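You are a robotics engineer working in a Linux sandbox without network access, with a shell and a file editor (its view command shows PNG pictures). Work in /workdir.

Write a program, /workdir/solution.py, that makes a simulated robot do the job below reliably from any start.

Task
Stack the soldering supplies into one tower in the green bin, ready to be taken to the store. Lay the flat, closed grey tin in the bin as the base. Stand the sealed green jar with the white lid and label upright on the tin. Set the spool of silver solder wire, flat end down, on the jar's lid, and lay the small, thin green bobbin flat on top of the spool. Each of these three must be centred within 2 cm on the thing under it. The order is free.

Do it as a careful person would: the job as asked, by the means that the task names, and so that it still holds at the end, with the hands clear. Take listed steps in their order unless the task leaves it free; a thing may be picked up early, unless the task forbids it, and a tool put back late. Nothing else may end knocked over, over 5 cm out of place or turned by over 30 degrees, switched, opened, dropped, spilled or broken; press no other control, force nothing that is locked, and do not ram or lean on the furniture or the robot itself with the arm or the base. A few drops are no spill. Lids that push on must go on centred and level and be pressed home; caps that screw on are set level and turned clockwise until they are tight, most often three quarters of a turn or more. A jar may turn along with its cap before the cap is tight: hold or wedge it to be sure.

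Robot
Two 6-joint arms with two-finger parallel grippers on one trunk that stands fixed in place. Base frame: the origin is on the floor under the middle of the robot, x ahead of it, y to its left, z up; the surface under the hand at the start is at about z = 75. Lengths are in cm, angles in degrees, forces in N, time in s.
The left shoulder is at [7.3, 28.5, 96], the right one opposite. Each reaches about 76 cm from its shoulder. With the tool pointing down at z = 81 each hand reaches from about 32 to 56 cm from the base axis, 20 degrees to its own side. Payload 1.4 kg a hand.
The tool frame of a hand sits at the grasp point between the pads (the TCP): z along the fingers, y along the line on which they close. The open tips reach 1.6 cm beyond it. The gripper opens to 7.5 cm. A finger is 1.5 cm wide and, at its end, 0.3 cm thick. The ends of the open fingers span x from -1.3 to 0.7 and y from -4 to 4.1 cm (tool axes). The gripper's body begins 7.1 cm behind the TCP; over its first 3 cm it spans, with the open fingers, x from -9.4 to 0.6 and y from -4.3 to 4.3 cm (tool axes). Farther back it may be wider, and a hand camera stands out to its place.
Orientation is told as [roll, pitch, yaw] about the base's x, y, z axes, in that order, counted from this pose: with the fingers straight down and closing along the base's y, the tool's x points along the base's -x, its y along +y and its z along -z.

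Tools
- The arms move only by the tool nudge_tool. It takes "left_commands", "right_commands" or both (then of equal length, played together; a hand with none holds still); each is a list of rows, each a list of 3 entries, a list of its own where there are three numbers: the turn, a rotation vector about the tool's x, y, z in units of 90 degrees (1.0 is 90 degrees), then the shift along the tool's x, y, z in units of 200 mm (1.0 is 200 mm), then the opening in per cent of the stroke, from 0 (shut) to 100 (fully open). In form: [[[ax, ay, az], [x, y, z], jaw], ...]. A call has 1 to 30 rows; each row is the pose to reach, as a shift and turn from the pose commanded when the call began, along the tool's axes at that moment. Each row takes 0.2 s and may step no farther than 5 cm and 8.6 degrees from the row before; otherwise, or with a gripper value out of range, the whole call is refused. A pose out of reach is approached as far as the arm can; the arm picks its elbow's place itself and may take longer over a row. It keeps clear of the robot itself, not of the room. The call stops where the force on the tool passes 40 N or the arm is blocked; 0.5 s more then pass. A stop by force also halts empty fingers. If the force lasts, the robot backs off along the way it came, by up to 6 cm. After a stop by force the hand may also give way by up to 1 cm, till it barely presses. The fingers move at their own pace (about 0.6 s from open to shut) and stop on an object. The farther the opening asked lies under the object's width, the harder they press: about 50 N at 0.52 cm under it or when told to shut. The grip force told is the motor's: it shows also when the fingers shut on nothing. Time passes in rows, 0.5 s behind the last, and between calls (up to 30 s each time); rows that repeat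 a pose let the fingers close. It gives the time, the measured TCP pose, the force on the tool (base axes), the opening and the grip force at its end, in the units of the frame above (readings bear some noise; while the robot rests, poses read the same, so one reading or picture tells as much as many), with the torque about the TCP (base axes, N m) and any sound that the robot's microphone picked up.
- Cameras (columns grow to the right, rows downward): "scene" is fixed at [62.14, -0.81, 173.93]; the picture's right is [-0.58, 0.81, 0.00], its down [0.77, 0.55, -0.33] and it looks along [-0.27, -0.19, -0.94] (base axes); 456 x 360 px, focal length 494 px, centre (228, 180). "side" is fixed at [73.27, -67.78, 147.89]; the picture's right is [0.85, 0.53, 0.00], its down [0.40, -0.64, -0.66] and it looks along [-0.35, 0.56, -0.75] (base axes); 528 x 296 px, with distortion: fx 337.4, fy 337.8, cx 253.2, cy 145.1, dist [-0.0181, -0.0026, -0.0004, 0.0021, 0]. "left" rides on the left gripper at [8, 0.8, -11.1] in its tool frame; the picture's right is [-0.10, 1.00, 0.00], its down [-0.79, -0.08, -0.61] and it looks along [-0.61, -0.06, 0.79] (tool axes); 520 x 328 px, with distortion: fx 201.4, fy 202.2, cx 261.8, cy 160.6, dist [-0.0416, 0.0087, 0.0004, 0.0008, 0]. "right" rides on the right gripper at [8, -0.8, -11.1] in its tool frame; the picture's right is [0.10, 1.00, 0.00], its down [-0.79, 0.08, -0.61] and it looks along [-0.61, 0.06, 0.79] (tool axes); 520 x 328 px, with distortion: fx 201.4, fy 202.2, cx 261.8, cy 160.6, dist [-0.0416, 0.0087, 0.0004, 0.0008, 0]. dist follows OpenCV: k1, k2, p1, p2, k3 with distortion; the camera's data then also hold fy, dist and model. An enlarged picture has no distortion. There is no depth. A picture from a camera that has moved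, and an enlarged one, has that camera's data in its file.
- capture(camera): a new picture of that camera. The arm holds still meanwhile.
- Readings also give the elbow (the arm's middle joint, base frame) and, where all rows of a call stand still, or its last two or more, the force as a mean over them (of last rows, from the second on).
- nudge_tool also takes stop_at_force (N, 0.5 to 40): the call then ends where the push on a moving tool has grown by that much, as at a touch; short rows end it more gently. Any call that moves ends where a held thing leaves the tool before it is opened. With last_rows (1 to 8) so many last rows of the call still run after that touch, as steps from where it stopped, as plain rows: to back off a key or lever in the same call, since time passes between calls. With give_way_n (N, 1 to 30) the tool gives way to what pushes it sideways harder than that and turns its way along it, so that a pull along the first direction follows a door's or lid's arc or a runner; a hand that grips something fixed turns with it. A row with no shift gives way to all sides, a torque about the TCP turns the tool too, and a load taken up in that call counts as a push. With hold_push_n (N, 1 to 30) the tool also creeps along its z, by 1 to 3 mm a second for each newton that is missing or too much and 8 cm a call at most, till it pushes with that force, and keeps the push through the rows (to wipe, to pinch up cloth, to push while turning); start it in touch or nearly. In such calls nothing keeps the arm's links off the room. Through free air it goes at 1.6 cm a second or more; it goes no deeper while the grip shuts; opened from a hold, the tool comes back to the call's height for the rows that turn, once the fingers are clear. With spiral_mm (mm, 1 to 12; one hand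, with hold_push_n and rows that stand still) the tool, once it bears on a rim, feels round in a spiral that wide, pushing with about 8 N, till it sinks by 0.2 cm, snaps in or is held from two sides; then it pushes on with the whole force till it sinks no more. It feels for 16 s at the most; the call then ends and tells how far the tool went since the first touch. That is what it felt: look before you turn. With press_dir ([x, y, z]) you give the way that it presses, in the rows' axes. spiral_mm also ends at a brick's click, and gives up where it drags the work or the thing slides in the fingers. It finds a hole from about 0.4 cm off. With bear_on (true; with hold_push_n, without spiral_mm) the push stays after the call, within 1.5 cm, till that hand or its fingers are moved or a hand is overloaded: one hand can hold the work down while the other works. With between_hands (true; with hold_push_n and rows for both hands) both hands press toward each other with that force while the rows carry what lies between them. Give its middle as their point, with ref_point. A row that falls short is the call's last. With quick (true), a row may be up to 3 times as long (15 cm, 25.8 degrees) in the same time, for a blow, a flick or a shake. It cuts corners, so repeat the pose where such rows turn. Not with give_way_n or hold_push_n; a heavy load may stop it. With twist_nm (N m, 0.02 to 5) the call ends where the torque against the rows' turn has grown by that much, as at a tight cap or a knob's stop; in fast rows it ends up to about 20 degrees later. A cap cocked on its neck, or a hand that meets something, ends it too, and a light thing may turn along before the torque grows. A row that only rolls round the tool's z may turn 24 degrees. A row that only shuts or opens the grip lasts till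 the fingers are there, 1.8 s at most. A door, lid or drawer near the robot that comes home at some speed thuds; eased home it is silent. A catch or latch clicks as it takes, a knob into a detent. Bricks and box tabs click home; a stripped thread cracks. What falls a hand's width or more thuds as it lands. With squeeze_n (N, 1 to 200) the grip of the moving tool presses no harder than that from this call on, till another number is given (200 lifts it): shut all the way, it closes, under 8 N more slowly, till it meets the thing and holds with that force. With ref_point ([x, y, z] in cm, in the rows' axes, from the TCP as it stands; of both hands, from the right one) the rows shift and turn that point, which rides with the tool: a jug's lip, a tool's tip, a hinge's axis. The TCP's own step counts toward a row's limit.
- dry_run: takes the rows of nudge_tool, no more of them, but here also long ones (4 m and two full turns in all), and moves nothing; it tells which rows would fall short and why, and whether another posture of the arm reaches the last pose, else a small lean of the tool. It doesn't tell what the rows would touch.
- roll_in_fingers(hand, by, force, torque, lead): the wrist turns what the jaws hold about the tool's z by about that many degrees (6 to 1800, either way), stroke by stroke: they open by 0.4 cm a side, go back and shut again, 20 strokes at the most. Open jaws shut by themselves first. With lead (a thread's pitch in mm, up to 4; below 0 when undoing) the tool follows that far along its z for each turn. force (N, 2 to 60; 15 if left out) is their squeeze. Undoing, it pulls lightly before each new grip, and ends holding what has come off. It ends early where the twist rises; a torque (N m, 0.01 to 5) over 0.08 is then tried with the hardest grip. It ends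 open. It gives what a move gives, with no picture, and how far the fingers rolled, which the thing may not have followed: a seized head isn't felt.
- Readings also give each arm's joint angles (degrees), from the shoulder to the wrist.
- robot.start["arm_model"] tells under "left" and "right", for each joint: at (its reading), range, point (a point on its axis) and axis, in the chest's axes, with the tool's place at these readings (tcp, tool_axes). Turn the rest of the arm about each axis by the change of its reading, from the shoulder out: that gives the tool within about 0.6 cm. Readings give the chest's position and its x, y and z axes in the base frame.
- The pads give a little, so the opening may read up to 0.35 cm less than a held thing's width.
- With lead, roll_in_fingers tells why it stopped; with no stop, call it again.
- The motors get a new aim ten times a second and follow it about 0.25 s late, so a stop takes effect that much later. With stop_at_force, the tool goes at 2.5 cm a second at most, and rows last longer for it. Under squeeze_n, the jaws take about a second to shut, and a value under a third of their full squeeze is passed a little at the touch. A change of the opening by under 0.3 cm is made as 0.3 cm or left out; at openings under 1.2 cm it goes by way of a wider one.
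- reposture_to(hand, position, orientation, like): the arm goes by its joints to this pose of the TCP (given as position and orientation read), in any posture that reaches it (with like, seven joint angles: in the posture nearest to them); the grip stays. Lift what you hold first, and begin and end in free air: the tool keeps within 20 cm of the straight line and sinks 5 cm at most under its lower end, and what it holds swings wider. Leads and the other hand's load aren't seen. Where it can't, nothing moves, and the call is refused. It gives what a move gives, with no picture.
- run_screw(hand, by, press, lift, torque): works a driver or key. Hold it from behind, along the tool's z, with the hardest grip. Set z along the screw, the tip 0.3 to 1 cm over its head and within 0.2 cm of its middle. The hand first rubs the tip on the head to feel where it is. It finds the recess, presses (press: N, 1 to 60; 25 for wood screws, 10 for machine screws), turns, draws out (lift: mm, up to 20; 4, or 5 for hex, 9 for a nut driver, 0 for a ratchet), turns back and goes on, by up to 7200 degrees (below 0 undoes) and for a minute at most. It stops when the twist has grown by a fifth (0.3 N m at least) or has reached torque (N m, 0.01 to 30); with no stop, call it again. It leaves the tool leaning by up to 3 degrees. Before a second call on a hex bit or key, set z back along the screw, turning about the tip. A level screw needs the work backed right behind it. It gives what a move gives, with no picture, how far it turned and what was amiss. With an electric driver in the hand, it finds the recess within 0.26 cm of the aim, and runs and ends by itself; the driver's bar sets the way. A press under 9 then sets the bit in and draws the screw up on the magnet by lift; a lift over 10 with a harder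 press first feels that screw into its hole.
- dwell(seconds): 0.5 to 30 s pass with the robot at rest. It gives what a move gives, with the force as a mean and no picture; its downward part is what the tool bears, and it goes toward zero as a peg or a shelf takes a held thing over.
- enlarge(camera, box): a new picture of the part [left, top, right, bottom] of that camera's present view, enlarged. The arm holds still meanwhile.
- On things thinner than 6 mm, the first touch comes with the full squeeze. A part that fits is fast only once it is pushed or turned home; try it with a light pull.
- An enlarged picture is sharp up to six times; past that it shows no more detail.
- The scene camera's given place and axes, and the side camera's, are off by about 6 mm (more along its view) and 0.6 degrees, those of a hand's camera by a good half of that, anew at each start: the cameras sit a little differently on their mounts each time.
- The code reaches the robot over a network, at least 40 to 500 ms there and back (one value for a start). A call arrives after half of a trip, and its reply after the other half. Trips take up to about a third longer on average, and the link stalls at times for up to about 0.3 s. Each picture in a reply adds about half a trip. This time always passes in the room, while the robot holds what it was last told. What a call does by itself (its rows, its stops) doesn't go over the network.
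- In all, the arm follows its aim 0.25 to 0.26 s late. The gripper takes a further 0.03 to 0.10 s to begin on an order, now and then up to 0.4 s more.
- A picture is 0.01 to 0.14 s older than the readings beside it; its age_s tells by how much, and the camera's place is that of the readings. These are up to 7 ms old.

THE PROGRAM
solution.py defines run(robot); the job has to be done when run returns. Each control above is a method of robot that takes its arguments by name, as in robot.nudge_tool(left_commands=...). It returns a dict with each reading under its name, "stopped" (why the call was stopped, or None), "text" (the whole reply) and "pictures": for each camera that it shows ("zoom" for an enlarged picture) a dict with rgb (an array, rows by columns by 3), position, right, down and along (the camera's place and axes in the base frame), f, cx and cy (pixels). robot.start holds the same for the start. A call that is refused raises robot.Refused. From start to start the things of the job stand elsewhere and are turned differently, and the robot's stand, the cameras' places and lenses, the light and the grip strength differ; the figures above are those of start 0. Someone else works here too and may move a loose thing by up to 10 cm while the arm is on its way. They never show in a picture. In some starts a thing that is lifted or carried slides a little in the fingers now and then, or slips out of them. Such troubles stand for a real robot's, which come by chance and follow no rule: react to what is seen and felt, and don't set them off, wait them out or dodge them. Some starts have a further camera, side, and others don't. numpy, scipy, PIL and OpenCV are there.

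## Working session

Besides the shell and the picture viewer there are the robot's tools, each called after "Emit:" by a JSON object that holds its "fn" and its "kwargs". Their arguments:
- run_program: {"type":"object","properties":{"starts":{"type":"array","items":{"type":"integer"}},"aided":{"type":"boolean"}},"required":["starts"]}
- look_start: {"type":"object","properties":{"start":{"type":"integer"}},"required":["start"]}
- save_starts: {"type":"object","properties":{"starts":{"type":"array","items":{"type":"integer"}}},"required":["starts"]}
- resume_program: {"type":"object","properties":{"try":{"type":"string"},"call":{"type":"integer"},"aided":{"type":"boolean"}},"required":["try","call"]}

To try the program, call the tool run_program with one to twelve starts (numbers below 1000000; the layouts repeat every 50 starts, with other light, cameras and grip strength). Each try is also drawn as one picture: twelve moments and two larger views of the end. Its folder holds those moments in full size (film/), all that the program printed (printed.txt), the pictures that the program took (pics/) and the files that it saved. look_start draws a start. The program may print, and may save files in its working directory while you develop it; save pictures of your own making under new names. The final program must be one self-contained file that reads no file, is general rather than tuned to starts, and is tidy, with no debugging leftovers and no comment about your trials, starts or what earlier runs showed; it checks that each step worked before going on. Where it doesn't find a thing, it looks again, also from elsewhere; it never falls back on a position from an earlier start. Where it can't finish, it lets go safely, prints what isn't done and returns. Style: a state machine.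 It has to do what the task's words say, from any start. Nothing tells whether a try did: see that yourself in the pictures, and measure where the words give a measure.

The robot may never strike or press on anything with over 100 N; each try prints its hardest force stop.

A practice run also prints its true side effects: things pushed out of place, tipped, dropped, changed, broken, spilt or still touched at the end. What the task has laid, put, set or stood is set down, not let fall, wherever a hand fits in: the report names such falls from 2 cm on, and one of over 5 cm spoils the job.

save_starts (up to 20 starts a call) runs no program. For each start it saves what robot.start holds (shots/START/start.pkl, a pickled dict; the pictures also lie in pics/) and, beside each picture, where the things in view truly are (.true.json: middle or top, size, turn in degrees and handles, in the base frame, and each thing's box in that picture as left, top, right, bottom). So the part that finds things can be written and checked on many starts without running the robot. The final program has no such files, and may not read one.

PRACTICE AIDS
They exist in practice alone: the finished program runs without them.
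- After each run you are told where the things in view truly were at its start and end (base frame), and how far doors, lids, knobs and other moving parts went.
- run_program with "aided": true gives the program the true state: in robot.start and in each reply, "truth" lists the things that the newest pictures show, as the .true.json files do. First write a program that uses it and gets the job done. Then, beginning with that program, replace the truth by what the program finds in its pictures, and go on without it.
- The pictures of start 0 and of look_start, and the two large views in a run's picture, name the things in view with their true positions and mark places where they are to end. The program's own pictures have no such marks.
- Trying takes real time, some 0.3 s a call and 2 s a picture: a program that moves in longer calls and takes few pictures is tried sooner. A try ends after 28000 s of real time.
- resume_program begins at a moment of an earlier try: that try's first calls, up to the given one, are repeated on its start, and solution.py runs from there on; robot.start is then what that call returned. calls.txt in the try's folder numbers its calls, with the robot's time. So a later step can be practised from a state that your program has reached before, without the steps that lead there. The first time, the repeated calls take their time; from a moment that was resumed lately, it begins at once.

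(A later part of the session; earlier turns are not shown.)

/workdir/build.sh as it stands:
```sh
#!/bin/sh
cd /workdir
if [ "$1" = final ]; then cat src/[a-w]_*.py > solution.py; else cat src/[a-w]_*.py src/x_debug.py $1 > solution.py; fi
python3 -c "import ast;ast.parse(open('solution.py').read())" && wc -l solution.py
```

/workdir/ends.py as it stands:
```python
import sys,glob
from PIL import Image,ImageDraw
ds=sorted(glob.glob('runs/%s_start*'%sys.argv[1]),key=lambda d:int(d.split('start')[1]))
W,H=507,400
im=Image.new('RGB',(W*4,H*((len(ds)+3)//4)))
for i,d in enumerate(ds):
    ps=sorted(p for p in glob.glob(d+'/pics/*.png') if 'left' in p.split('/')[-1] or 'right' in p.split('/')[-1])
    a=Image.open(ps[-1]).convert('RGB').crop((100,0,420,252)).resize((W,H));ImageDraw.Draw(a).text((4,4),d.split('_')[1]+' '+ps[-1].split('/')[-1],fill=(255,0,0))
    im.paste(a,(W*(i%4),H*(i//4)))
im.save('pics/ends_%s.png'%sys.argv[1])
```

Emit:
{"fn": "run_program", "kwargs": {"starts": [84029,84130,84232,84333,84434,84535,84636,84737,84839,84940,85041,85143]}}

```text
start 84029: the program ran to its end; ended at 363 s after 184 calls; force stops 0; side effects: none; picture: runs/048_start84029/film.png
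truly, at the start (base frame, cm): desiccant tin middle [57.0, -19.0, 75.7], turned 26.0 degrees; green pass bin 901 top [67.2, 5.0, 75.4], turned -86.0 degrees; cold paste jar middle [49.2, 3.0, 78.0], turned -30.0 degrees; solder spool middle [50.2, 20.1, 77.0], turned -60.0 degrees; solder wick bobbin middle [39.7, -14.1, 75.4], turned -91.0 degrees; lid middle [49.2, 3.0, 80.6], turned -30.0 degrees; pin headers box middle [50.0, -70.0, 78.0], turned -60.0 degrees; green pass bin middle [67.2, 5.0, 78.0], turned -86.0 degrees; small transformer middle [62.5, 36.6, 77.7], turned -88.0 degrees
truly, at the end (base frame, cm): desiccant tin middle [61.3, 4.3, 76.1], turned 2.0 degrees; green pass bin 901 top [64.5, 4.4, 75.4], turned -88.0 degrees; cold paste jar middle [61.2, 4.4, 79.8], turned 29.0 degrees; solder spool middle [61.0, 4.2, 85.1], turned -73.0 degrees; solder wick bobbin middle [60.6, 4.4, 87.6], turned -81.0 degrees; pin headers box middle [50.0, -70.0, 78.0], turned -60.0 degrees; small transformer middle [62.0, 43.5, 77.7], turned -79.0 degrees; black antistatic tray middle [62.2, 40.0, 76.2], turned -83.0 degrees; small transformer middle [62.5, 36.6, 77.7], turned -88.0 degrees
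GRASP: the bobbin is not under the hand
The tower stands in the bin.

start 84130: the program ran to its end; ended at 201 s after 135 calls; force stops 0; side effects: none; picture: runs/048_start84130/film.png
truly, at the start (base frame, cm): desiccant tin middle [46.7, -13.1, 75.7], turned -122.0 degrees; green pass bin 901 top [55.0, 9.2, 75.4], turned -86.0 degrees; cold paste jar middle [37.0, 7.2, 78.0], turned -30.0 degrees; solder spool middle [27.7, 14.0, 77.0], turned 98.0 degrees; solder wick bobbin middle [29.3, -7.7, 75.4], turned 134.0 degrees; lid middle [37.0, 7.2, 80.6], turned -30.0 degrees; green pass bin middle [55.0, 9.2, 78.0], turned -86.0 degrees; small transformer middle [50.3, 40.8, 77.7], turned -88.0 degrees; black antistatic tray middle [50.0, 44.2, 76.2], turned -83.0 degrees; small transformer middle [49.8, 47.7, 77.7], turned -79.0 degrees; pin headers box middle [50.0, -75.0, 78.0], turned -60.0 degrees
truly, at the end (base frame, cm): desiccant tin middle [53.2, 9.2, 76.1], turned 124.0 degrees; cold paste jar middle [53.0, 9.6, 79.8], turned -18.0 degrees; solder spool middle [53.0, 9.8, 85.1], turned 119.0 degrees; solder wick bobbin middle [53.1, 10.0, 87.6], turned 169.0 degrees; small transformer middle [49.8, 47.7, 77.7], turned -79.0 degrees; small transformer middle [50.3, 40.8, 77.7], turned -88.0 degrees; black antistatic tray middle [50.0, 44.2, 76.2], turned -83.0 degrees; pin headers box middle [50.0, -75.0, 78.0], turned -60.0 degrees
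The tower stands in the bin.

start 84232: the program ran to its end; ended at 166 s after 107 calls; force stops 0; side effects: none; picture: runs/048_start84232/film.png
truly, at the start (base frame, cm): desiccant tin middle [48.3, 1.0, 75.7], turned -119.0 degrees; green pass bin 901 top [55.0, 20.7, 75.4], turned -86.0 degrees; cold paste jar middle [37.0, 18.7, 78.0], turned -30.0 degrees; solder spool middle [29.0, 38.4, 77.0], turned -145.0 degrees; solder wick bobbin middle [31.1, -2.2, 75.4], turned -91.0 degrees; lid middle [37.0, 18.7, 80.6], turned -30.0 degrees; green pass bin middle [55.0, 20.7, 78.0], turned -86.0 degrees; small transformer middle [50.3, 52.3, 77.7], turned -88.0 degrees; black antistatic tray middle [50.0, 55.7, 76.2], turned -83.0 degrees; small transformer middle [49.8, 59.2, 77.7], turned -79.0 degrees; pin headers box middle [50.0, -70.0, 78.0], turned -60.0 degrees
truly, at the end (base frame, cm): desiccant tin middle [53.4, 20.6, 76.1], turned -56.0 degrees; green pass bin 901 top [55.0, 20.7, 75.4], turned -86.0 degrees; cold paste jar middle [53.2, 20.6, 79.8], turned -21.0 degrees; solder spool middle [53.1, 20.6, 85.1], turned 151.0 degrees; solder wick bobbin middle [53.0, 20.7, 87.6], turned -48.0 degrees; small transformer middle [50.3, 52.3, 77.7], turned -88.0 degrees; small transformer middle [49.8, 59.2, 77.7], turned -79.0 degrees; black antistatic tray middle [50.0, 55.7, 76.2], turned -83.0 degrees; pin headers box middle [50.0, -70.0, 78.0], turned -60.0 degrees; lid middle [53.2, 20.6, 82.4], turned -21.0 degrees
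The tower stands in the bin.

start 84333: the program ran to its end; ended at 290 s after 178 calls; force stops 0; side effects: none; picture: runs/048_start84333/film.png
truly, at the start (base frame, cm): desiccant tin middle [64.3, -24.6, 75.7], turned 118.0 degrees; green pass bin 901 top [69.1, 0.0, 75.4], turned -86.0 degrees; cold paste jar middle [51.1, -2.0, 78.0], turned -30.0 degrees; solder spool middle [44.1, 19.7, 77.0], turned 148.0 degrees; solder wick bobbin middle [38.9, -12.0, 75.4], turned -97.0 degrees; lid middle [51.1, -2.0, 80.6], turned -30.0 degrees; pin headers box middle [50.0, -75.0, 78.0], turned -60.0 degrees
truly, at the end (base frame, cm): desiccant tin middle [67.0, -0.8, 76.1], turned -176.0 degrees; green pass bin 901 top [66.4, -0.5, 75.4], turned -85.0 degrees; cold paste jar middle [66.9, -1.0, 79.8], turned -16.0 degrees; solder spool middle [66.9, -1.2, 85.1], turned 125.0 degrees; solder wick bobbin middle [67.0, -1.5, 87.6], turned -95.0 degrees; pin headers box middle [50.0, -75.0, 78.0], turned -60.0 degrees; small transformer middle [63.9, 38.5, 77.7], turned -79.0 degrees
RESULT RAKE bank 52.0 from [ 66.  -23.8] planned [-5.6 -4.1] got [-7.6 -3.6]
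The tower stands in the bin.

start 84434: the program ran to its end; ended at 286 s after 161 calls; force stops 0; side effects: none; picture: runs/048_start84434/film.png
truly, at the start (base frame, cm): desiccant tin middle [62.9, -8.0, 75.7], turned 71.0 degrees; green pass bin 901 top [60.0, 15.9, 75.4], turned -86.0 degrees; cold paste jar middle [42.0, 13.9, 78.0], turned -30.0 degrees; solder spool middle [34.9, 24.7, 77.0], turned 73.0 degrees; solder wick bobbin middle [54.8, 2.0, 75.4], turned -157.0 degrees; lid middle [42.0, 13.9, 80.6], turned -30.0 degrees; green pass bin middle [60.0, 15.9, 78.0], turned -86.0 degrees; pin headers box middle [55.0, -65.0, 78.0], turned -60.0 degrees; small transformer middle [55.3, 47.5, 77.7], turned -88.0 degrees; black antistatic tray middle [55.0, 50.9, 76.2], turned -83.0 degrees
truly, at the end (base frame, cm): desiccant tin middle [58.7, 15.9, 76.1], turned -56.0 degrees; green pass bin 901 top [60.0, 15.9, 75.4], turned -86.0 degrees; cold paste jar middle [58.6, 16.1, 79.8], turned -76.0 degrees; solder spool middle [58.4, 16.1, 85.1], turned 69.0 degrees; solder wick bobbin middle [58.1, 16.3, 87.6], turned -97.0 degrees; small transformer middle [54.8, 54.4, 77.7], turned -79.0 degrees; small transformer middle [55.3, 47.5, 77.7], turned -88.0 degrees; black antistatic tray middle [55.0, 50.9, 76.2], turned -83.0 degrees; pin headers box middle [55.0, -65.0, 78.0], turned -60.0 degrees
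RESULT RAKE bank 0.0 from [63.4 -6.8] planned [-1.5  1. ] got [-2.1  1.1]
GRASP: the left arm stopped in row 8 (left hand): the held thing left the tool; the commanded pose is now the measured one
The tower stands in the bin.

start 84535: the program ran to its end; ended at 302 s after 176 calls; force stops 0; side effects: none; picture: runs/048_start84535/film.png
truly, at the start (base frame, cm): desiccant tin middle [71.4, -20.8, 75.7], turned -137.0 degrees; green pass bin 901 top [76.6, 0.0, 75.4], turned -86.0 degrees; cold paste jar middle [58.6, -2.0, 78.0], turned -30.0 degrees; solder spool middle [60.4, 14.2, 77.0], turned -178.0 degrees; solder wick bobbin middle [56.0, -18.8, 75.4], turned 100.0 degrees; lid middle [58.6, -2.0, 80.6], turned -30.0 degrees; pin headers box middle [55.0, -75.0, 78.0], turned -60.0 degrees
truly, at the end (base frame, cm): desiccant tin middle [74.0, -0.2, 76.1], turned -176.0 degrees; green pass bin 901 top [74.1, -0.1, 75.4], turned -86.0 degrees; cold paste jar middle [74.0, -0.4, 79.8], turned -28.0 degrees; solder spool middle [73.7, -0.5, 85.1], turned 169.0 degrees; solder wick bobbin middle [73.2, -0.7, 87.6], turned 115.0 degrees; pin headers box middle [55.0, -75.0, 78.0], turned -60.0 degrees
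RESULT RAKE bank 60.0 from [ 72.3 -21.3] planned [-4.3  2.2] got [-5.7  2.5]
The tower stands in the bin.

start 84636: the program ran to its end; ended at 193 s after 112 calls; force stops 0; side effects: none; picture: runs/048_start84636/film.png
truly, at the start (base frame, cm): desiccant tin middle [42.4, -1.6, 75.7], turned -108.0 degrees; green pass bin 901 top [50.0, 22.9, 75.4], turned -86.0 degrees; cold paste jar middle [32.0, 20.9, 78.0], turned -30.0 degrees; solder spool middle [28.9, 34.1, 77.0], turned 176.0 degrees; solder wick bobbin middle [28.7, 6.3, 75.4], turned -82.0 degrees; lid middle [32.0, 20.9, 80.6], turned -30.0 degrees; green pass bin middle [50.0, 22.9, 78.0], turned -86.0 degrees; small transformer middle [45.3, 54.5, 77.7], turned -88.0 degrees; black antistatic tray middle [45.0, 57.9, 76.2], turned -83.0 degrees; small transformer middle [44.8, 61.4, 77.7], turned -79.0 degrees; pin headers box middle [45.0, -70.0, 78.0], turned -60.0 degrees
truly, at the end (base frame, cm): desiccant tin middle [48.2, 22.9, 76.1], turned -55.0 degrees; green pass bin 901 top [50.0, 22.9, 75.4], turned -86.0 degrees; cold paste jar middle [48.0, 23.1, 79.8], turned -6.0 degrees; solder spool middle [47.7, 23.2, 85.1], turned 112.0 degrees; solder wick bobbin middle [47.8, 23.3, 87.6], turned -29.0 degrees; small transformer middle [45.3, 54.5, 77.7], turned -88.0 degrees; small transformer middle [44.8, 61.4, 77.7], turned -79.0 degrees; black antistatic tray middle [45.0, 57.9, 76.2], turned -83.0 degrees; pin headers box middle [45.0, -70.0, 78.0], turned -60.0 degrees; lid middle [48.0, 23.1, 82.4], turned -6.0 degrees; green pass bin middle [50.0, 22.9, 78.0], turned -86.0 degrees
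The tower stands in the bin.

start 84737: the program ran to its end; ended at 341 s after 200 calls; force stops 0; side effects: none; picture: runs/048_start84737/film.png
truly, at the start (base frame, cm): desiccant tin middle [66.9, -7.7, 75.7], turned 76.0 degrees; green pass bin 901 top [78.1, 10.0, 75.4], turned -86.0 degrees; cold paste jar middle [60.1, 8.0, 78.0], turned -30.0 degrees; solder spool middle [54.7, 25.5, 77.0], turned 105.0 degrees; solder wick bobbin middle [51.4, -4.3, 75.4], turned 25.0 degrees; lid middle [60.1, 8.0, 80.6], turned -30.0 degrees
truly, at the end (base frame, cm): desiccant tin middle [74.2, 10.3, 76.1], turned 2.0 degrees; green pass bin 901 top [75.8, 10.3, 75.4], turned -87.0 degrees; cold paste jar middle [73.9, 10.6, 79.8], turned -26.0 degrees; solder spool middle [73.6, 10.8, 85.1], turned 152.0 degrees; solder wick bobbin middle [73.7, 10.8, 87.6], turned 44.0 degrees; pin headers box middle [55.0, -65.0, 78.0], turned -60.0 degrees
RESULT RAKE bank 40.0 from [67.1 -7.8] planned [-3.   1.5] got [-4.8  1.9]
The tower stands in the bin.

start 84839: the program ran to its end; ended at 183 s after 106 calls; force stops 0; side effects: none; picture: runs/048_start84839/film.png
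truly, at the start (base frame, cm): desiccant tin middle [56.8, -27.4, 75.7], turned -129.0 degrees; green pass bin 901 top [60.0, -2.5, 75.4], turned -86.0 degrees; cold paste jar middle [42.0, -4.5, 78.0], turned -30.0 degrees; solder spool middle [36.2, 7.2, 77.0], turned -30.0 degrees; solder wick bobbin middle [47.2, -27.6, 75.4], turned 111.0 degrees; lid middle [42.0, -4.5, 80.6], turned -30.0 degrees; green pass bin middle [60.0, -2.5, 78.0], turned -86.0 degrees; pin headers box middle [55.0, -70.0, 78.0], turned -60.0 degrees; small transformer middle [55.3, 29.1, 77.7], turned -88.0 degrees
truly, at the end (base frame, cm): desiccant tin middle [58.4, -2.5, 76.1], turned -126.0 degrees; green pass bin 901 top [60.0, -2.5, 75.4], turned -86.0 degrees; cold paste jar middle [58.0, -2.6, 79.8], turned -38.0 degrees; solder spool middle [57.9, -2.8, 85.1], turned -53.0 degrees; solder wick bobbin middle [57.7, -2.8, 87.6], turned 135.0 degrees; small transformer middle [54.8, 36.0, 77.7], turned -79.0 degrees; black antistatic tray middle [55.0, 32.5, 76.2], turned -83.0 degrees; pin headers box middle [55.0, -70.0, 78.0], turned -60.0 degrees; small transformer middle [55.3, 29.1, 77.7], turned -88.0 degrees
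The tower stands in the bin.

start 84940: the program ran to its end; ended at 179 s after 107 calls; force stops 0; side effects: none; picture: runs/048_start84940/film.png
truly, at the start (base frame, cm): desiccant tin middle [50.2, -2.7, 75.7], turned 17.0 degrees; green pass bin 901 top [55.0, 21.9, 75.4], turned -86.0 degrees; cold paste jar middle [37.0, 19.9, 78.0], turned -30.0 degrees; solder spool middle [31.2, 38.7, 77.0], turned -177.0 degrees; solder wick bobbin middle [27.8, 13.6, 75.4], turned -146.0 degrees; small transformer middle [50.3, 53.5, 77.7], turned -88.0 degrees; lid middle [37.0, 19.9, 80.6], turned -30.0 degrees; black antistatic tray middle [50.0, 56.9, 76.2], turned -83.0 degrees; small transformer middle [49.8, 60.4, 77.7], turned -79.0 degrees; green pass bin middle [55.0, 21.9, 78.0], turned -86.0 degrees; pin headers box middle [50.0, -65.0, 78.0], turned -60.0 degrees
truly, at the end (base frame, cm): desiccant tin middle [55.5, 22.1, 76.1], turned 4.0 degrees; green pass bin 901 top [55.0, 21.9, 75.4], turned -86.0 degrees; cold paste jar middle [55.4, 22.2, 79.8], turned -6.0 degrees; solder spool middle [55.2, 21.9, 85.1], turned 123.0 degrees; solder wick bobbin middle [55.2, 22.0, 87.6], turned -89.0 degrees; small transformer middle [50.3, 53.5, 77.7], turned -88.0 degrees; small transformer middle [49.8, 60.4, 77.7], turned -79.0 degrees; black antistatic tray middle [50.0, 56.9, 76.2], turned -83.0 degrees; pin headers box middle [50.0, -65.0, 78.0], turned -60.0 degrees; lid middle [55.4, 22.2, 82.4], turned -6.0 degrees; green pass bin middle [55.0, 21.9, 78.0], turned -86.0 degrees
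The tower stands in the bin.

start 85041: the program ran to its end; ended at 219 s after 120 calls; force stops 0; side effects: none; picture: runs/048_start85041/film.png
truly, at the start (base frame, cm): desiccant tin middle [63.8, -12.3, 75.7], turned 41.0 degrees; green pass bin 901 top [53.4, 5.0, 75.4], turned -86.0 degrees; cold paste jar middle [35.4, 3.0, 78.0], turned -30.0 degrees; solder spool middle [45.5, 19.3, 77.0], turned 26.0 degrees; solder wick bobbin middle [45.6, -17.0, 75.4], turned -94.0 degrees; lid middle [35.4, 3.0, 80.6], turned -30.0 degrees; green pass bin middle [53.4, 5.0, 78.0], turned -86.0 degrees; small transformer middle [48.7, 36.6, 77.7], turned -88.0 degrees; black antistatic tray middle [48.4, 40.0, 76.2], turned -83.0 degrees; small transformer middle [48.2, 43.5, 77.7], turned -79.0 degrees
truly, at the end (base frame, cm): desiccant tin middle [51.9, 4.9, 76.1], turned 64.0 degrees; green pass bin 901 top [53.4, 5.0, 75.4], turned -86.0 degrees; cold paste jar middle [51.8, 5.2, 79.8], turned -15.0 degrees; solder spool middle [51.6, 5.2, 85.1], turned 43.0 degrees; solder wick bobbin middle [51.7, 5.3, 87.6], turned -73.0 degrees; small transformer middle [48.2, 43.5, 77.7], turned -79.0 degrees; black antistatic tray middle [48.4, 40.0, 76.2], turned -83.0 degrees; small transformer middle [48.7, 36.6, 77.7], turned -88.0 degrees; pin headers box middle [55.0, -70.0, 78.0], turned -60.0 degrees
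RESULT RAKE bank 40.0 from [ 63.9 -12.6] planned [-4.  -2.6] got [-4.9 -3.3]
The tower stands in the bin.

start 85143: the program ran to its end; ended at 166 s after 106 calls; force stops 0; side effects: none; picture: runs/048_start85143/film.png
truly, at the start (base frame, cm): desiccant tin middle [30.7, -27.8, 75.7], turned 56.0 degrees; green pass bin 901 top [41.9, 0.0, 75.4], turned -86.0 degrees; cold paste jar middle [23.9, -2.0, 78.0], turned -30.0 degrees; solder spool middle [22.6, 11.7, 77.0], turned 102.0 degrees; solder wick bobbin middle [29.7, -18.5, 75.4], turned -178.0 degrees; lid middle [23.9, -2.0, 80.6], turned -30.0 degrees; green pass bin middle [41.9, 0.0, 78.0], turned -86.0 degrees; small transformer middle [37.2, 31.6, 77.7], turned -88.0 degrees; black antistatic tray middle [36.9, 35.0, 76.2], turned -83.0 degrees; small transformer middle [36.7, 38.5, 77.7], turned -79.0 degrees
truly, at the end (base frame, cm): desiccant tin middle [42.1, 0.1, 76.1], turned 64.0 degrees; green pass bin 901 top [41.9, 0.0, 75.4], turned -86.0 degrees; cold paste jar middle [42.1, -0.3, 79.8], turned -48.0 degrees; solder spool middle [42.6, -1.1, 85.1], turned 162.0 degrees; solder wick bobbin middle [42.8, -1.2, 87.6], turned 179.0 degrees; small transformer middle [36.7, 38.5, 77.7], turned -79.0 degrees; black antistatic tray middle [36.9, 35.0, 76.2], turned -83.0 degrees; small transformer middle [37.2, 31.6, 77.7], turned -88.0 degrees; pin headers box middle [45.0, -75.0, 78.0], turned -60.0 degrees
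The tower stands in the bin.
```

```bash
cd /workdir && sed -E 's/ +/ /g' runs/048_start84029/debug.txt | grep -B6 -A12 "not under the hand" | grep -v " to(\|jaws" | cut -c1-190; ./build.sh final; python3 t_tidy.py; sed -n 1,32p solution.py; awk 'length>120' solution.py | wc -l; grep -n -i "put_away\|pickle\|open(\|trial\|debug\|truth" solution.py
```

```text
[choose -> APPROACH] t=290 cpu=32 cost 2.8 take [ 39. -13. 77. -52. 44. 0.] leave [60. 5. 89. -9. 44. 0.]
 #147 look [ 0. 0.4 -0.1] [ 0.8 -1. 0.5] bin m0.95 s0.3 | bob m0.96 s1.0
 #150 look [0. 0. 0.] [0. 0. 0.] bob? m0.14 s1.0
GRASP: the bobbin is not under the hand
 #155 look [-0. 0. -0.1] [0.1 0.1 0. ] bob m0.90 s1.0
 #158 look [0.1 0. 0.1] [-0.2 -0.1 0.6] bin m0.75 s0.6 | bob m0.95 s1.0 | tra m0.90 s0.4 | tin? m0.00 s0.5 | jar? m0.00 s0.3 | spo m0.89 s1.0
 #158 look [-0.2 1. 0. ] [-0.2 0.2 0.4] bin m0.91 s0.4 | bob m0.97 s1.0 | tra m1.00 s0.6 | tin? m0.00 s0.5 | jar? m0.00 s0.7 | spo m0.72 s1.0
[survey -> CHOOSE] t=312 cpu=33 front 24.8 bin[64. 4.8 75. ] bob[ 43.6 -17.1 75. ] tra[60.1 38.5 75. ] tin[61. 4.8 75.4] jar[60.7 4.8 76.8] spo[60.4 4.8 83.1] mounts [[7.81, 0.52, -10.3], [8
left hand, bobbin: set it on the tower
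[choose -> APPROACH] t=312 cpu=33 cost 4.4 take [ 43. -17. 77. -20. 44. 0.] leave [60. 5. 89. -9. 44. 0.]
 #160 look [-0. -0.3 0. ] [-0.1 -0. -0.3] bin m1.00 s0.5 | bob m0.88 s1.0 | jar? m0.84 s0.2 | spo m0.91 s0.5
2365 solution.py
never loaded ['_', 'approach', 'check', 'choose', 'go_aside', 'grasp', 'inspect', 'reconsider', 'recover', 'set_down', 'survey']
edges 434 {'eye'}
edges 452 {'eye'}
"""Stacks the tin, the jar, the spool and the bobbin into one tower in the green bin.

The things are found by fitting their known shapes to the pictures, which also tell where the hands truly are.
A planner picks each move from the layout as last seen, and a state machine carries it out and checks it.
"""
import contextlib
import dataclasses
import enum
import functools
import itertools

import cv2
import numpy as np
from scipy.sparse.csgraph import dijkstra
from scipy.spatial.distance import cdist
from scipy.spatial.transform import Rotation

# ---------------------------------------------------------------------------
# Geometry (cm, degrees; poses are 4 x 4 matrices in the base frame)
# ---------------------------------------------------------------------------

BENCH_Z = 75.0
UP = np.array([0.0, 0.0, 1.0])
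TWIST_UNITS = np.repeat([1.0, np.pi / 180], 3)


def unit(v):
    return v / np.maximum(np.linalg.norm(v, axis=-1, keepdims=True), 1e-9)


def dot(a, b):
    return (a * b).sum(-1)
0
```

Emit:
{"fn": "run_program", "kwargs": {"starts": [90045,90147,90248,90300,90403,90511,90619,90725,90827,90931,91042,91144]}}

```text
start 90045: the program ran to its end; ended at 257 s after 151 calls; force stops 0; side effects: none; picture: runs/049_start90045/film.png
truly, at the start (base frame, cm): desiccant tin middle [51.2, -4.2, 75.7], turned 67.0 degrees; green pass bin 901 top [50.0, 19.4, 75.4], turned -86.0 degrees; cold paste jar middle [32.0, 17.4, 78.0], turned -30.0 degrees; solder spool middle [29.4, 35.6, 77.0], turned 106.0 degrees; solder wick bobbin middle [23.1, -5.6, 75.4], turned -147.0 degrees; lid middle [32.0, 17.4, 80.6], turned -30.0 degrees; green pass bin middle [50.0, 19.4, 78.0], turned -86.0 degrees; small transformer middle [45.3, 51.0, 77.7], turned -88.0 degrees; black antistatic tray middle [45.0, 54.4, 76.2], turned -83.0 degrees; small transformer middle [44.8, 57.9, 77.7], turned -79.0 degrees; pin headers box middle [45.0, -70.0, 78.0], turned -60.0 degrees
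truly, at the end (base frame, cm): desiccant tin middle [48.4, 19.3, 76.1], turned -56.0 degrees; green pass bin 901 top [50.0, 19.4, 75.4], turned -86.0 degrees; cold paste jar middle [48.1, 19.5, 79.8], turned -3.0 degrees; solder spool middle [47.9, 19.6, 85.1], turned 119.0 degrees; solder wick bobbin middle [48.0, 19.7, 87.6], turned -8.0 degrees; small transformer middle [45.3, 51.0, 77.7], turned -88.0 degrees; small transformer middle [44.8, 57.9, 77.7], turned -79.0 degrees; black antistatic tray middle [45.0, 54.4, 76.2], turned -83.0 degrees; pin headers box middle [45.0, -70.0, 78.0], turned -60.0 degrees; lid middle [48.1, 19.5, 82.4], turned -3.0 degrees; green pass bin middle [50.0, 19.4, 78.0], turned -86.0 degrees
right hand, tin: put it down at a better place
left hand, tin: set it on the tower
left hand, jar: set it on the tower
left hand, spool: set it on the tower
left hand, spool: set it on the tower
CARRY: the left arm stopped in row 6 (left hand): the held thing left the tool; the commanded pose is now the measured one
left hand, spool: set it on the tower
left hand, bobbin: set it on the tower
The tower stands in the bin.

start 90147: the program ran to its end; ended at 196 s after 130 calls; force stops 0; side effects: none; picture: runs/049_start90147/film.png
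truly, at the start (base frame, cm): desiccant tin middle [52.8, -1.1, 75.7], turned -103.0 degrees; green pass bin 901 top [55.0, 24.5, 75.4], turned -86.0 degrees; cold paste jar middle [37.0, 22.5, 78.0], turned -30.0 degrees; solder spool middle [29.6, 37.0, 77.0], turned -52.0 degrees; solder wick bobbin middle [30.3, 3.8, 75.4], turned -12.0 degrees; lid middle [37.0, 22.5, 80.6], turned -30.0 degrees; green pass bin middle [55.0, 24.5, 78.0], turned -86.0 degrees; pin headers box middle [50.0, -65.0, 78.0], turned -60.0 degrees; small transformer middle [50.3, 56.1, 77.7], turned -88.0 degrees; black antistatic tray middle [50.0, 59.5, 76.2], turned -83.0 degrees; small transformer middle [49.8, 63.0, 77.7], turned -79.0 degrees
truly, at the end (base frame, cm): desiccant tin middle [53.0, 24.5, 76.1], turned 134.0 degrees; green pass bin 901 top [55.0, 24.5, 75.4], turned -86.0 degrees; cold paste jar middle [52.7, 24.6, 79.8], turned -23.0 degrees; solder spool middle [52.5, 24.6, 85.1], turned -118.0 degrees; solder wick bobbin middle [52.3, 24.7, 87.6], turned 26.0 degrees; small transformer middle [50.3, 56.1, 77.7], turned -88.0 degrees; small transformer middle [49.8, 63.0, 77.7], turned -79.0 degrees; black antistatic tray middle [50.0, 59.5, 76.2], turned -83.0 degrees; pin headers box middle [50.0, -65.0, 78.0], turned -60.0 degrees; lid middle [52.7, 24.6, 82.4], turned -23.0 degrees; green pass bin middle [55.0, 24.5, 78.0], turned -86.0 degrees
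right hand, tin: put it down at a better place
left hand, tin: set it on the tower
left hand, jar: set it on the tower
left hand, spool: set it on the tower
left hand, bobbin: set it on the tower
The tower stands in the bin.

start 90248: the program ran to its end; ended at 220 s after 148 calls; force stops 0; side effects: none; picture: runs/049_start90248/film.png
truly, at the start (base frame, cm): desiccant tin middle [58.3, -21.2, 75.7], turned 146.0 degrees; green pass bin 901 top [60.0, 10.4, 75.4], turned -86.0 degrees; cold paste jar middle [42.0, 8.4, 78.0], turned -30.0 degrees; solder spool middle [42.9, 23.5, 77.0], turned -154.0 degrees; solder wick bobbin middle [45.8, -7.7, 75.4], turned 59.0 degrees; lid middle [42.0, 8.4, 80.6], turned -30.0 degrees; green pass bin middle [60.0, 10.4, 78.0], turned -86.0 degrees; pin headers box middle [55.0, -70.0, 78.0], turned -60.0 degrees; small transformer middle [55.3, 42.0, 77.7], turned -88.0 degrees
truly, at the end (base frame, cm): desiccant tin middle [58.2, 10.4, 76.1], turned 134.0 degrees; cold paste jar middle [57.9, 10.8, 79.8], turned -34.0 degrees; solder spool middle [57.8, 10.7, 85.1], turned -164.0 degrees; solder wick bobbin middle [57.5, 10.9, 87.6], turned 82.0 degrees; small transformer middle [54.8, 48.9, 77.7], turned -79.0 degrees; small transformer middle [55.3, 42.0, 77.7], turned -88.0 degrees; black antistatic tray middle [55.0, 45.4, 76.2], turned -83.0 degrees; pin headers box middle [55.0, -70.0, 78.0], turned -60.0 degrees
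right hand, tin: put it down at a better place
left hand, tin: set it on the tower
GRASP: the left arm stopped in row 8 (left hand): the held thing left the tool; the commanded pose is now the measured one
left hand, tin: set it on the tower
left hand, jar: set it on the tower
left hand, spool: set it on the tower
left hand, bobbin: set it on the tower
The tower stands in the bin.

start 90300: the program ran to its end; ended at 222 s after 147 calls; force stops 0; side effects: none; picture: runs/049_start90300/film.png
truly, at the start (base frame, cm): desiccant tin middle [54.1, -37.1, 75.7], turned -114.0 degrees; green pass bin 901 top [55.0, -13.5, 75.4], turned -86.0 degrees; cold paste jar middle [37.0, -15.5, 78.0], turned -30.0 degrees; solder spool middle [33.8, 8.4, 77.0], turned -107.0 degrees; solder wick bobbin middle [49.1, -27.4, 75.4], turned -14.0 degrees; lid middle [37.0, -15.5, 80.6], turned -30.0 degrees; small transformer middle [50.3, 18.1, 77.7], turned -88.0 degrees; black antistatic tray middle [50.0, 21.5, 76.2], turned -83.0 degrees; small transformer middle [49.8, 25.0, 77.7], turned -79.0 degrees; green pass bin middle [55.0, -13.5, 78.0], turned -86.0 degrees; pin headers box middle [50.0, -75.0, 78.0], turned -60.0 degrees
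truly, at the end (base frame, cm): desiccant tin middle [53.6, -13.4, 76.1], turned -126.0 degrees; green pass bin 901 top [55.0, -13.5, 75.4], turned -86.0 degrees; cold paste jar middle [53.2, -13.4, 79.8], turned -9.0 degrees; solder spool middle [53.2, -13.5, 85.1], turned -111.0 degrees; solder wick bobbin middle [52.9, -13.6, 87.6], turned -73.0 degrees; pin headers box middle [50.0, -75.0, 78.0], turned -60.0 degrees; small transformer middle [49.8, 25.0, 77.7], turned -79.0 degrees; black antistatic tray middle [50.0, 21.5, 76.2], turned -83.0 degrees; small transformer middle [50.3, 18.1, 77.7], turned -88.0 degrees
right hand, tin: set it on the tower
right hand, jar: set it on the tower
GRASP: the right arm stopped in row 8 (right hand): the held thing left the tool; the commanded pose is now the measured one
right hand, jar: set it on the tower
right hand, spool: set it on the tower
GRASP: the right arm stopped in row 8 (right hand): the held thing left the tool; the commanded pose is now the measured one
right hand, spool: set it on the tower
right hand, spool: set it on the tower
right hand, bobbin: set it on the tower
The tower stands in the bin.

start 90403: the program ran to its end; ended at 373 s after 228 calls; force stops 0; side effects: none; picture: runs/049_start90403/film.png
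truly, at the start (base frame, cm): desiccant tin middle [61.1, -21.4, 75.7], turned -136.0 degrees; green pass bin 901 top [69.4, 5.0, 75.4], turned -86.0 degrees; cold paste jar middle [51.4, 3.0, 78.0], turned -30.0 degrees; solder spool middle [47.4, 15.0, 77.0], turned -133.0 degrees; solder wick bobbin middle [47.9, -7.0, 75.4], turned -153.0 degrees; lid middle [51.4, 3.0, 80.6], turned -30.0 degrees; pin headers box middle [50.0, -70.0, 78.0], turned -60.0 degrees
truly, at the end (base frame, cm): desiccant tin middle [65.4, 3.1, 76.1], turned -120.0 degrees; green pass bin 901 top [67.0, 3.1, 75.4], turned -90.0 degrees; cold paste jar middle [65.0, 2.8, 79.8], turned -49.0 degrees; solder spool middle [64.9, 2.8, 85.1], turned -104.0 degrees; solder wick bobbin middle [64.5, 3.4, 87.6], turned -173.0 degrees; pin headers box middle [50.0, -70.0, 78.0], turned -60.0 degrees; small transformer middle [64.2, 43.5, 77.7], turned -79.0 degrees; black antistatic tray middle [64.4, 40.0, 76.2], turned -83.0 degrees; small transformer middle [64.7, 36.6, 77.7], turned -88.0 degrees
right hand, bobbin: put it down at a better place
right hand, jar: put it down at a better place
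CARRY: the right arm stopped in row 6 (right hand): the held thing left the tool; the commanded pose is now the measured one
left hand, jar: put it down at a better place
right hand, bin: slide it along the bench
right hand, tin: put it down at a better place
right hand, tin: set it on the tower
right hand, jar: set it on the tower
left hand, spool: set it on the tower
left hand, bobbin: set it on the tower
left hand, bin: slide it along the bench
The tower stands in the bin.

start 90511: the program ran to its end; ended at 202 s after 107 calls; force stops 0; side effects: none; picture: runs/049_start90511/film.png
truly, at the start (base frame, cm): desiccant tin middle [45.3, -3.0, 75.7], turned 31.0 degrees; green pass bin 901 top [50.0, 22.2, 75.4], turned -86.0 degrees; cold paste jar middle [32.0, 20.2, 78.0], turned -30.0 degrees; solder spool middle [33.1, 35.2, 77.0], turned -90.0 degrees; solder wick bobbin middle [23.7, -3.9, 75.4], turned -162.0 degrees; lid middle [32.0, 20.2, 80.6], turned -30.0 degrees; green pass bin middle [50.0, 22.2, 78.0], turned -86.0 degrees; small transformer middle [45.3, 53.8, 77.7], turned -88.0 degrees; black antistatic tray middle [45.0, 57.2, 76.2], turned -83.0 degrees; small transformer middle [44.8, 60.7, 77.7], turned -79.0 degrees; pin headers box middle [45.0, -70.0, 78.0], turned -60.0 degrees
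truly, at the end (base frame, cm): desiccant tin middle [48.3, 22.1, 76.1], turned -56.0 degrees; green pass bin 901 top [50.0, 22.2, 75.4], turned -86.0 degrees; cold paste jar middle [48.1, 22.2, 79.8], turned -3.0 degrees; solder spool middle [47.9, 22.1, 85.1], turned -128.0 degrees; solder wick bobbin middle [48.1, 22.3, 87.6], turned -17.0 degrees; small transformer middle [45.3, 53.8, 77.7], turned -88.0 degrees; small transformer middle [44.8, 60.7, 77.7], turned -79.0 degrees; black antistatic tray middle [45.0, 57.2, 76.2], turned -83.0 degrees; pin headers box middle [45.0, -70.0, 78.0], turned -60.0 degrees; lid middle [48.1, 22.2, 82.4], turned -3.0 degrees; green pass bin middle [50.0, 22.2, 78.0], turned -86.0 degrees
left hand, tin: set it on the tower
left hand, jar: set it on the tower
left hand, spool: set it on the tower
left hand, bobbin: set it on the tower
The tower stands in the bin.

start 90619: the program ran to its end; ended at 453 s after 265 calls; force stops 0; side effects: none; picture: runs/049_start90619/film.png
truly, at the start (base frame, cm): desiccant tin middle [65.5, -24.1, 75.7], turned 56.0 degrees; green pass bin 901 top [64.3, 5.0, 75.4], turned -86.0 degrees; cold paste jar middle [46.3, 3.0, 78.0], turned -30.0 degrees; solder spool middle [39.7, 12.3, 77.0], turned -79.0 degrees; solder wick bobbin middle [48.8, -13.0, 75.4], turned -42.0 degrees; lid middle [46.3, 3.0, 80.6], turned -30.0 degrees; pin headers box middle [40.0, -70.0, 78.0], turned -60.0 degrees; green pass bin middle [64.3, 5.0, 78.0], turned -86.0 degrees
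truly, at the end (base frame, cm): desiccant tin middle [60.6, 5.2, 76.1], turned 5.0 degrees; green pass bin 901 top [62.1, 5.1, 75.4], turned -86.0 degrees; cold paste jar middle [60.5, 5.1, 79.8], turned -32.0 degrees; solder spool middle [60.3, 4.9, 85.1], turned -98.0 degrees; solder wick bobbin middle [60.1, 4.8, 87.6], turned -40.0 degrees; pin headers box middle [40.0, -70.0, 78.0], turned -60.0 degrees; small transformer middle [59.1, 43.5, 77.7], turned -79.0 degrees; black antistatic tray middle [59.3, 40.0, 76.2], turned -83.0 degrees; small transformer middle [59.6, 36.6, 77.7], turned -88.0 degrees
left hand, spool: put it down at a better place
GRASP: the left arm stopped in row 7 (left hand): the held thing left the tool; the commanded pose is now the measured one
right hand, spool: put it down at a better place
right hand, jar: put it down at a better place
right hand, jar: put it down at a better place
right hand, jar: put it down at a better place
left hand, bin: slide it along the bench
right hand, tin: push it to where it can be gripped
right hand, tin: push it to where it can be gripped
right hand, tin: set it on the tower
right hand, tin: set it on the tower
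right hand, jar: set it on the tower
right hand, spool: set it on the tower
right hand, bobbin: set it on the tower
right hand, bin: slide it along the bench
The tower stands in the bin.

start 90725: the program ran to its end; ended at 199 s after 120 calls; force stops 0; side effects: none; picture: runs/049_start90725/film.png
truly, at the start (base frame, cm): desiccant tin middle [54.1, -2.7, 75.7], turned 119.0 degrees; green pass bin 901 top [50.0, 20.7, 75.4], turned -86.0 degrees; cold paste jar middle [32.0, 18.7, 78.0], turned -30.0 degrees; solder spool middle [38.7, 34.7, 77.0], turned 87.0 degrees; solder wick bobbin middle [24.6, 2.6, 75.4], turned -23.0 degrees; lid middle [32.0, 18.7, 80.6], turned -30.0 degrees; green pass bin middle [50.0, 20.7, 78.0], turned -86.0 degrees; small transformer middle [45.3, 52.3, 77.7], turned -88.0 degrees; pin headers box middle [45.0, -70.0, 78.0], turned -60.0 degrees; black antistatic tray middle [45.0, 55.7, 76.2], turned -83.0 degrees; small transformer middle [44.8, 59.2, 77.7], turned -79.0 degrees
truly, at the end (base frame, cm): desiccant tin middle [49.8, 20.6, 76.1], turned 174.0 degrees; green pass bin 901 top [50.0, 20.7, 75.4], turned -86.0 degrees; cold paste jar middle [49.4, 20.8, 79.8], turned -19.0 degrees; solder spool middle [49.2, 20.7, 85.1], turned 8.0 degrees; solder wick bobbin middle [49.1, 20.9, 87.6], turned 33.0 degrees; small transformer middle [45.3, 52.3, 77.7], turned -88.0 degrees; small transformer middle [44.8, 59.2, 77.7], turned -79.0 degrees; black antistatic tray middle [45.0, 55.7, 76.2], turned -83.0 degrees; pin headers box middle [45.0, -70.0, 78.0], turned -60.0 degrees; lid middle [49.4, 20.8, 82.4], turned -19.0 degrees; green pass bin middle [50.0, 20.7, 78.0], turned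 -86.0 degrees
right hand, tin: push it to where it can be gripped
left hand, tin: set it on the tower
left hand, jar: set it on the tower
left hand, spool: set it on the tower
left hand, bobbin: set it on the tower
The tower stands in the bin.

start 90827: the program ran to its end; ended at 203 s after 136 calls; force stops 0; side effects: none; picture: runs/049_start90827/film.png
truly, at the start (base frame, cm): desiccant tin middle [48.8, -12.9, 75.7], turned -140.0 degrees; green pass bin 901 top [55.0, 9.8, 75.4], turned -86.0 degrees; cold paste jar middle [37.0, 7.8, 78.0], turned -30.0 degrees; solder spool middle [27.9, 17.3, 77.0], turned -114.0 degrees; solder wick bobbin middle [32.5, -18.1, 75.4], turned -21.0 degrees; lid middle [37.0, 7.8, 80.6], turned -30.0 degrees; green pass bin middle [55.0, 9.8, 78.0], turned -86.0 degrees; small transformer middle [50.3, 41.4, 77.7], turned -88.0 degrees; pin headers box middle [50.0, -70.0, 78.0], turned -60.0 degrees; black antistatic tray middle [50.0, 44.8, 76.2], turned -83.0 degrees; small transformer middle [49.8, 48.3, 77.7], turned -79.0 degrees
truly, at the end (base frame, cm): desiccant tin middle [53.3, 9.7, 76.1], turned 124.0 degrees; green pass bin 901 top [55.0, 9.8, 75.4], turned -86.0 degrees; cold paste jar middle [53.2, 9.9, 79.8], turned -18.0 degrees; solder spool middle [53.1, 10.0, 85.1], turned -93.0 degrees; solder wick bobbin middle [53.0, 10.1, 87.6], turned 16.0 degrees; small transformer middle [49.8, 48.3, 77.7], turned -79.0 degrees; small transformer middle [50.3, 41.4, 77.7], turned -88.0 degrees; black antistatic tray middle [50.0, 44.8, 76.2], turned -83.0 degrees; pin headers box middle [50.0, -70.0, 78.0], turned -60.0 degrees
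right hand, tin: put it down at a better place
left hand, tin: set it on the tower
left hand, jar: set it on the tower
left hand, spool: set it on the tower
left hand, bobbin: set it on the tower
The tower stands in the bin.

start 90931: the program ran to its end; ended at 336 s after 186 calls; force stops 0; side effects: none; picture: runs/049_start90931/film.png
truly, at the start (base frame, cm): desiccant tin middle [74.6, -14.3, 75.7], turned -83.0 degrees; green pass bin 901 top [66.2, 5.0, 75.4], turned -86.0 degrees; cold paste jar middle [48.2, 3.0, 78.0], turned -30.0 degrees; solder spool middle [39.1, 19.5, 77.0], turned -124.0 degrees; solder wick bobbin middle [41.7, -18.1, 75.4], turned 96.0 degrees; lid middle [48.2, 3.0, 80.6], turned -30.0 degrees; pin headers box middle [50.0, -70.0, 78.0], turned -60.0 degrees; green pass bin middle [66.2, 5.0, 78.0], turned -86.0 degrees; small transformer middle [61.5, 36.6, 77.7], turned -88.0 degrees
truly, at the end (base frame, cm): desiccant tin middle [60.3, 4.8, 76.1], turned -178.0 degrees; green pass bin 901 top [63.8, 5.0, 75.4], turned -86.0 degrees; cold paste jar middle [60.0, 4.5, 79.8], turned -20.0 degrees; solder spool middle [59.6, 4.0, 85.1], turned -164.0 degrees; solder wick bobbin middle [59.5, 3.9, 87.6], turned 95.0 degrees; pin headers box middle [50.0, -70.0, 78.0], turned -60.0 degrees; small transformer middle [61.0, 43.5, 77.7], turned -79.0 degrees; black antistatic tray middle [61.2, 40.0, 76.2], turned -83.0 degrees; small transformer middle [61.5, 36.6, 77.7], turned -88.0 degrees
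right hand, bin: slide it along the bench
right hand, tin: push it to where it can be gripped
right hand, tin: push it to where it can be gripped
right hand, tin: push it to where it can be gripped
right hand, jar: put it down at a better place
right hand, tin: set it on the tower
right hand, jar: set it on the tower
right hand, spool: set it on the tower
right hand, bobbin: set it on the tower
The tower stands in the bin.

start 91042: the program ran to its end; ended at 192 s after 121 calls; force stops 0; side effects: none; picture: runs/049_start91042/film.png
truly, at the start (base frame, cm): desiccant tin middle [57.8, -29.2, 75.7], turned 168.0 degrees; green pass bin 901 top [60.0, -14.5, 75.4], turned -86.0 degrees; cold paste jar middle [42.0, -16.5, 78.0], turned -30.0 degrees; solder spool middle [40.3, -3.2, 77.0], turned -42.0 degrees; solder wick bobbin middle [45.9, -38.2, 75.4], turned -61.0 degrees; lid middle [42.0, -16.5, 80.6], turned -30.0 degrees; small transformer middle [55.3, 17.1, 77.7], turned -88.0 degrees; black antistatic tray middle [55.0, 20.5, 76.2], turned -83.0 degrees; small transformer middle [54.8, 24.0, 77.7], turned -79.0 degrees; green pass bin middle [60.0, -14.5, 78.0], turned -86.0 degrees
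truly, at the end (base frame, cm): desiccant tin middle [58.6, -14.4, 76.1], turned -176.0 degrees; green pass bin 901 top [60.0, -14.5, 75.4], turned -86.0 degrees; cold paste jar middle [58.5, -14.7, 79.8], turned -34.0 degrees; solder spool middle [58.6, -15.2, 85.1], turned -63.0 degrees; solder wick bobbin middle [58.2, -15.5, 87.6], turned -34.0 degrees; pin headers box middle [55.0, -70.0, 78.0], turned -60.0 degrees; small transformer middle [54.8, 24.0, 77.7], turned -79.0 degrees
right hand, tin: push it to where it can be gripped
right hand, tin: push it to where it can be gripped
right hand, tin: set it on the tower
right hand, jar: set it on the tower
right hand, spool: set it on the tower
right hand, bobbin: set it on the tower
The tower stands in the bin.

start 91144: the program ran to its end; ended at 232 s after 155 calls; force stops 0; side effects: none; picture: runs/049_start91144/film.png
truly, at the start (base frame, cm): desiccant tin middle [51.8, -6.9, 75.7], turned 37.0 degrees; green pass bin 901 top [55.0, 14.8, 75.4], turned -86.0 degrees; cold paste jar middle [37.0, 12.8, 78.0], turned -30.0 degrees; solder spool middle [34.9, 33.5, 77.0], turned 178.0 degrees; solder wick bobbin middle [30.3, -8.7, 75.4], turned 15.0 degrees; lid middle [37.0, 12.8, 80.6], turned -30.0 degrees; green pass bin middle [55.0, 14.8, 78.0], turned -86.0 degrees; small transformer middle [50.3, 46.4, 77.7], turned -88.0 degrees; pin headers box middle [50.0, -70.0, 78.0], turned -60.0 degrees; black antistatic tray middle [50.0, 49.8, 76.2], turned -83.0 degrees; small transformer middle [49.8, 53.3, 77.7], turned -79.0 degrees
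truly, at the end (base frame, cm): desiccant tin middle [53.5, 14.7, 76.1], turned -56.0 degrees; cold paste jar middle [53.4, 14.9, 79.8], turned -17.0 degrees; solder spool middle [53.2, 15.0, 85.1], turned 107.0 degrees; solder wick bobbin middle [53.3, 15.2, 87.6], turned 56.0 degrees; small transformer middle [49.8, 53.3, 77.7], turned -79.0 degrees; small transformer middle [50.3, 46.4, 77.7], turned -88.0 degrees; black antistatic tray middle [50.0, 49.8, 76.2], turned -83.0 degrees; pin headers box middle [50.0, -70.0, 78.0], turned -60.0 degrees
right hand, tin: put it down at a better place
right hand, tin: put it down at a better place
left hand, tin: set it on the tower
left hand, jar: set it on the tower
left hand, spool: set it on the tower
GRASP: the left arm stopped in row 6 (left hand): the held thing left the tool; the commanded pose is now the measured one
left hand, spool: set it on the tower
left hand, bobbin: set it on the tower
The tower stands in the bin.
```

```bash
cd /workdir && ls -la solution.py && wc -l solution.py && python3 t_tidy.py; python3 ends.py 049; ls runs | tail -15; md5sum solution.py
```

```text
-rw-r--r-- 1 agent agent 120025 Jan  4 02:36 solution.py
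2365 solution.py
never loaded ['_', 'approach', 'check', 'choose', 'go_aside', 'grasp', 'inspect', 'reconsider', 'recover', 'set_down', 'survey']
edges 434 {'eye'}
edges 452 {'eye'}
048_start84940
048_start85041
048_start85143
049_start90045
049_start90147
049_start90248
049_start90300
049_start90403
049_start90511
049_start90619
049_start90725
049_start90827
049_start90931
049_start91042
049_start91144
c853707ee2cafaf23733454db5b7cada  solution.py
```

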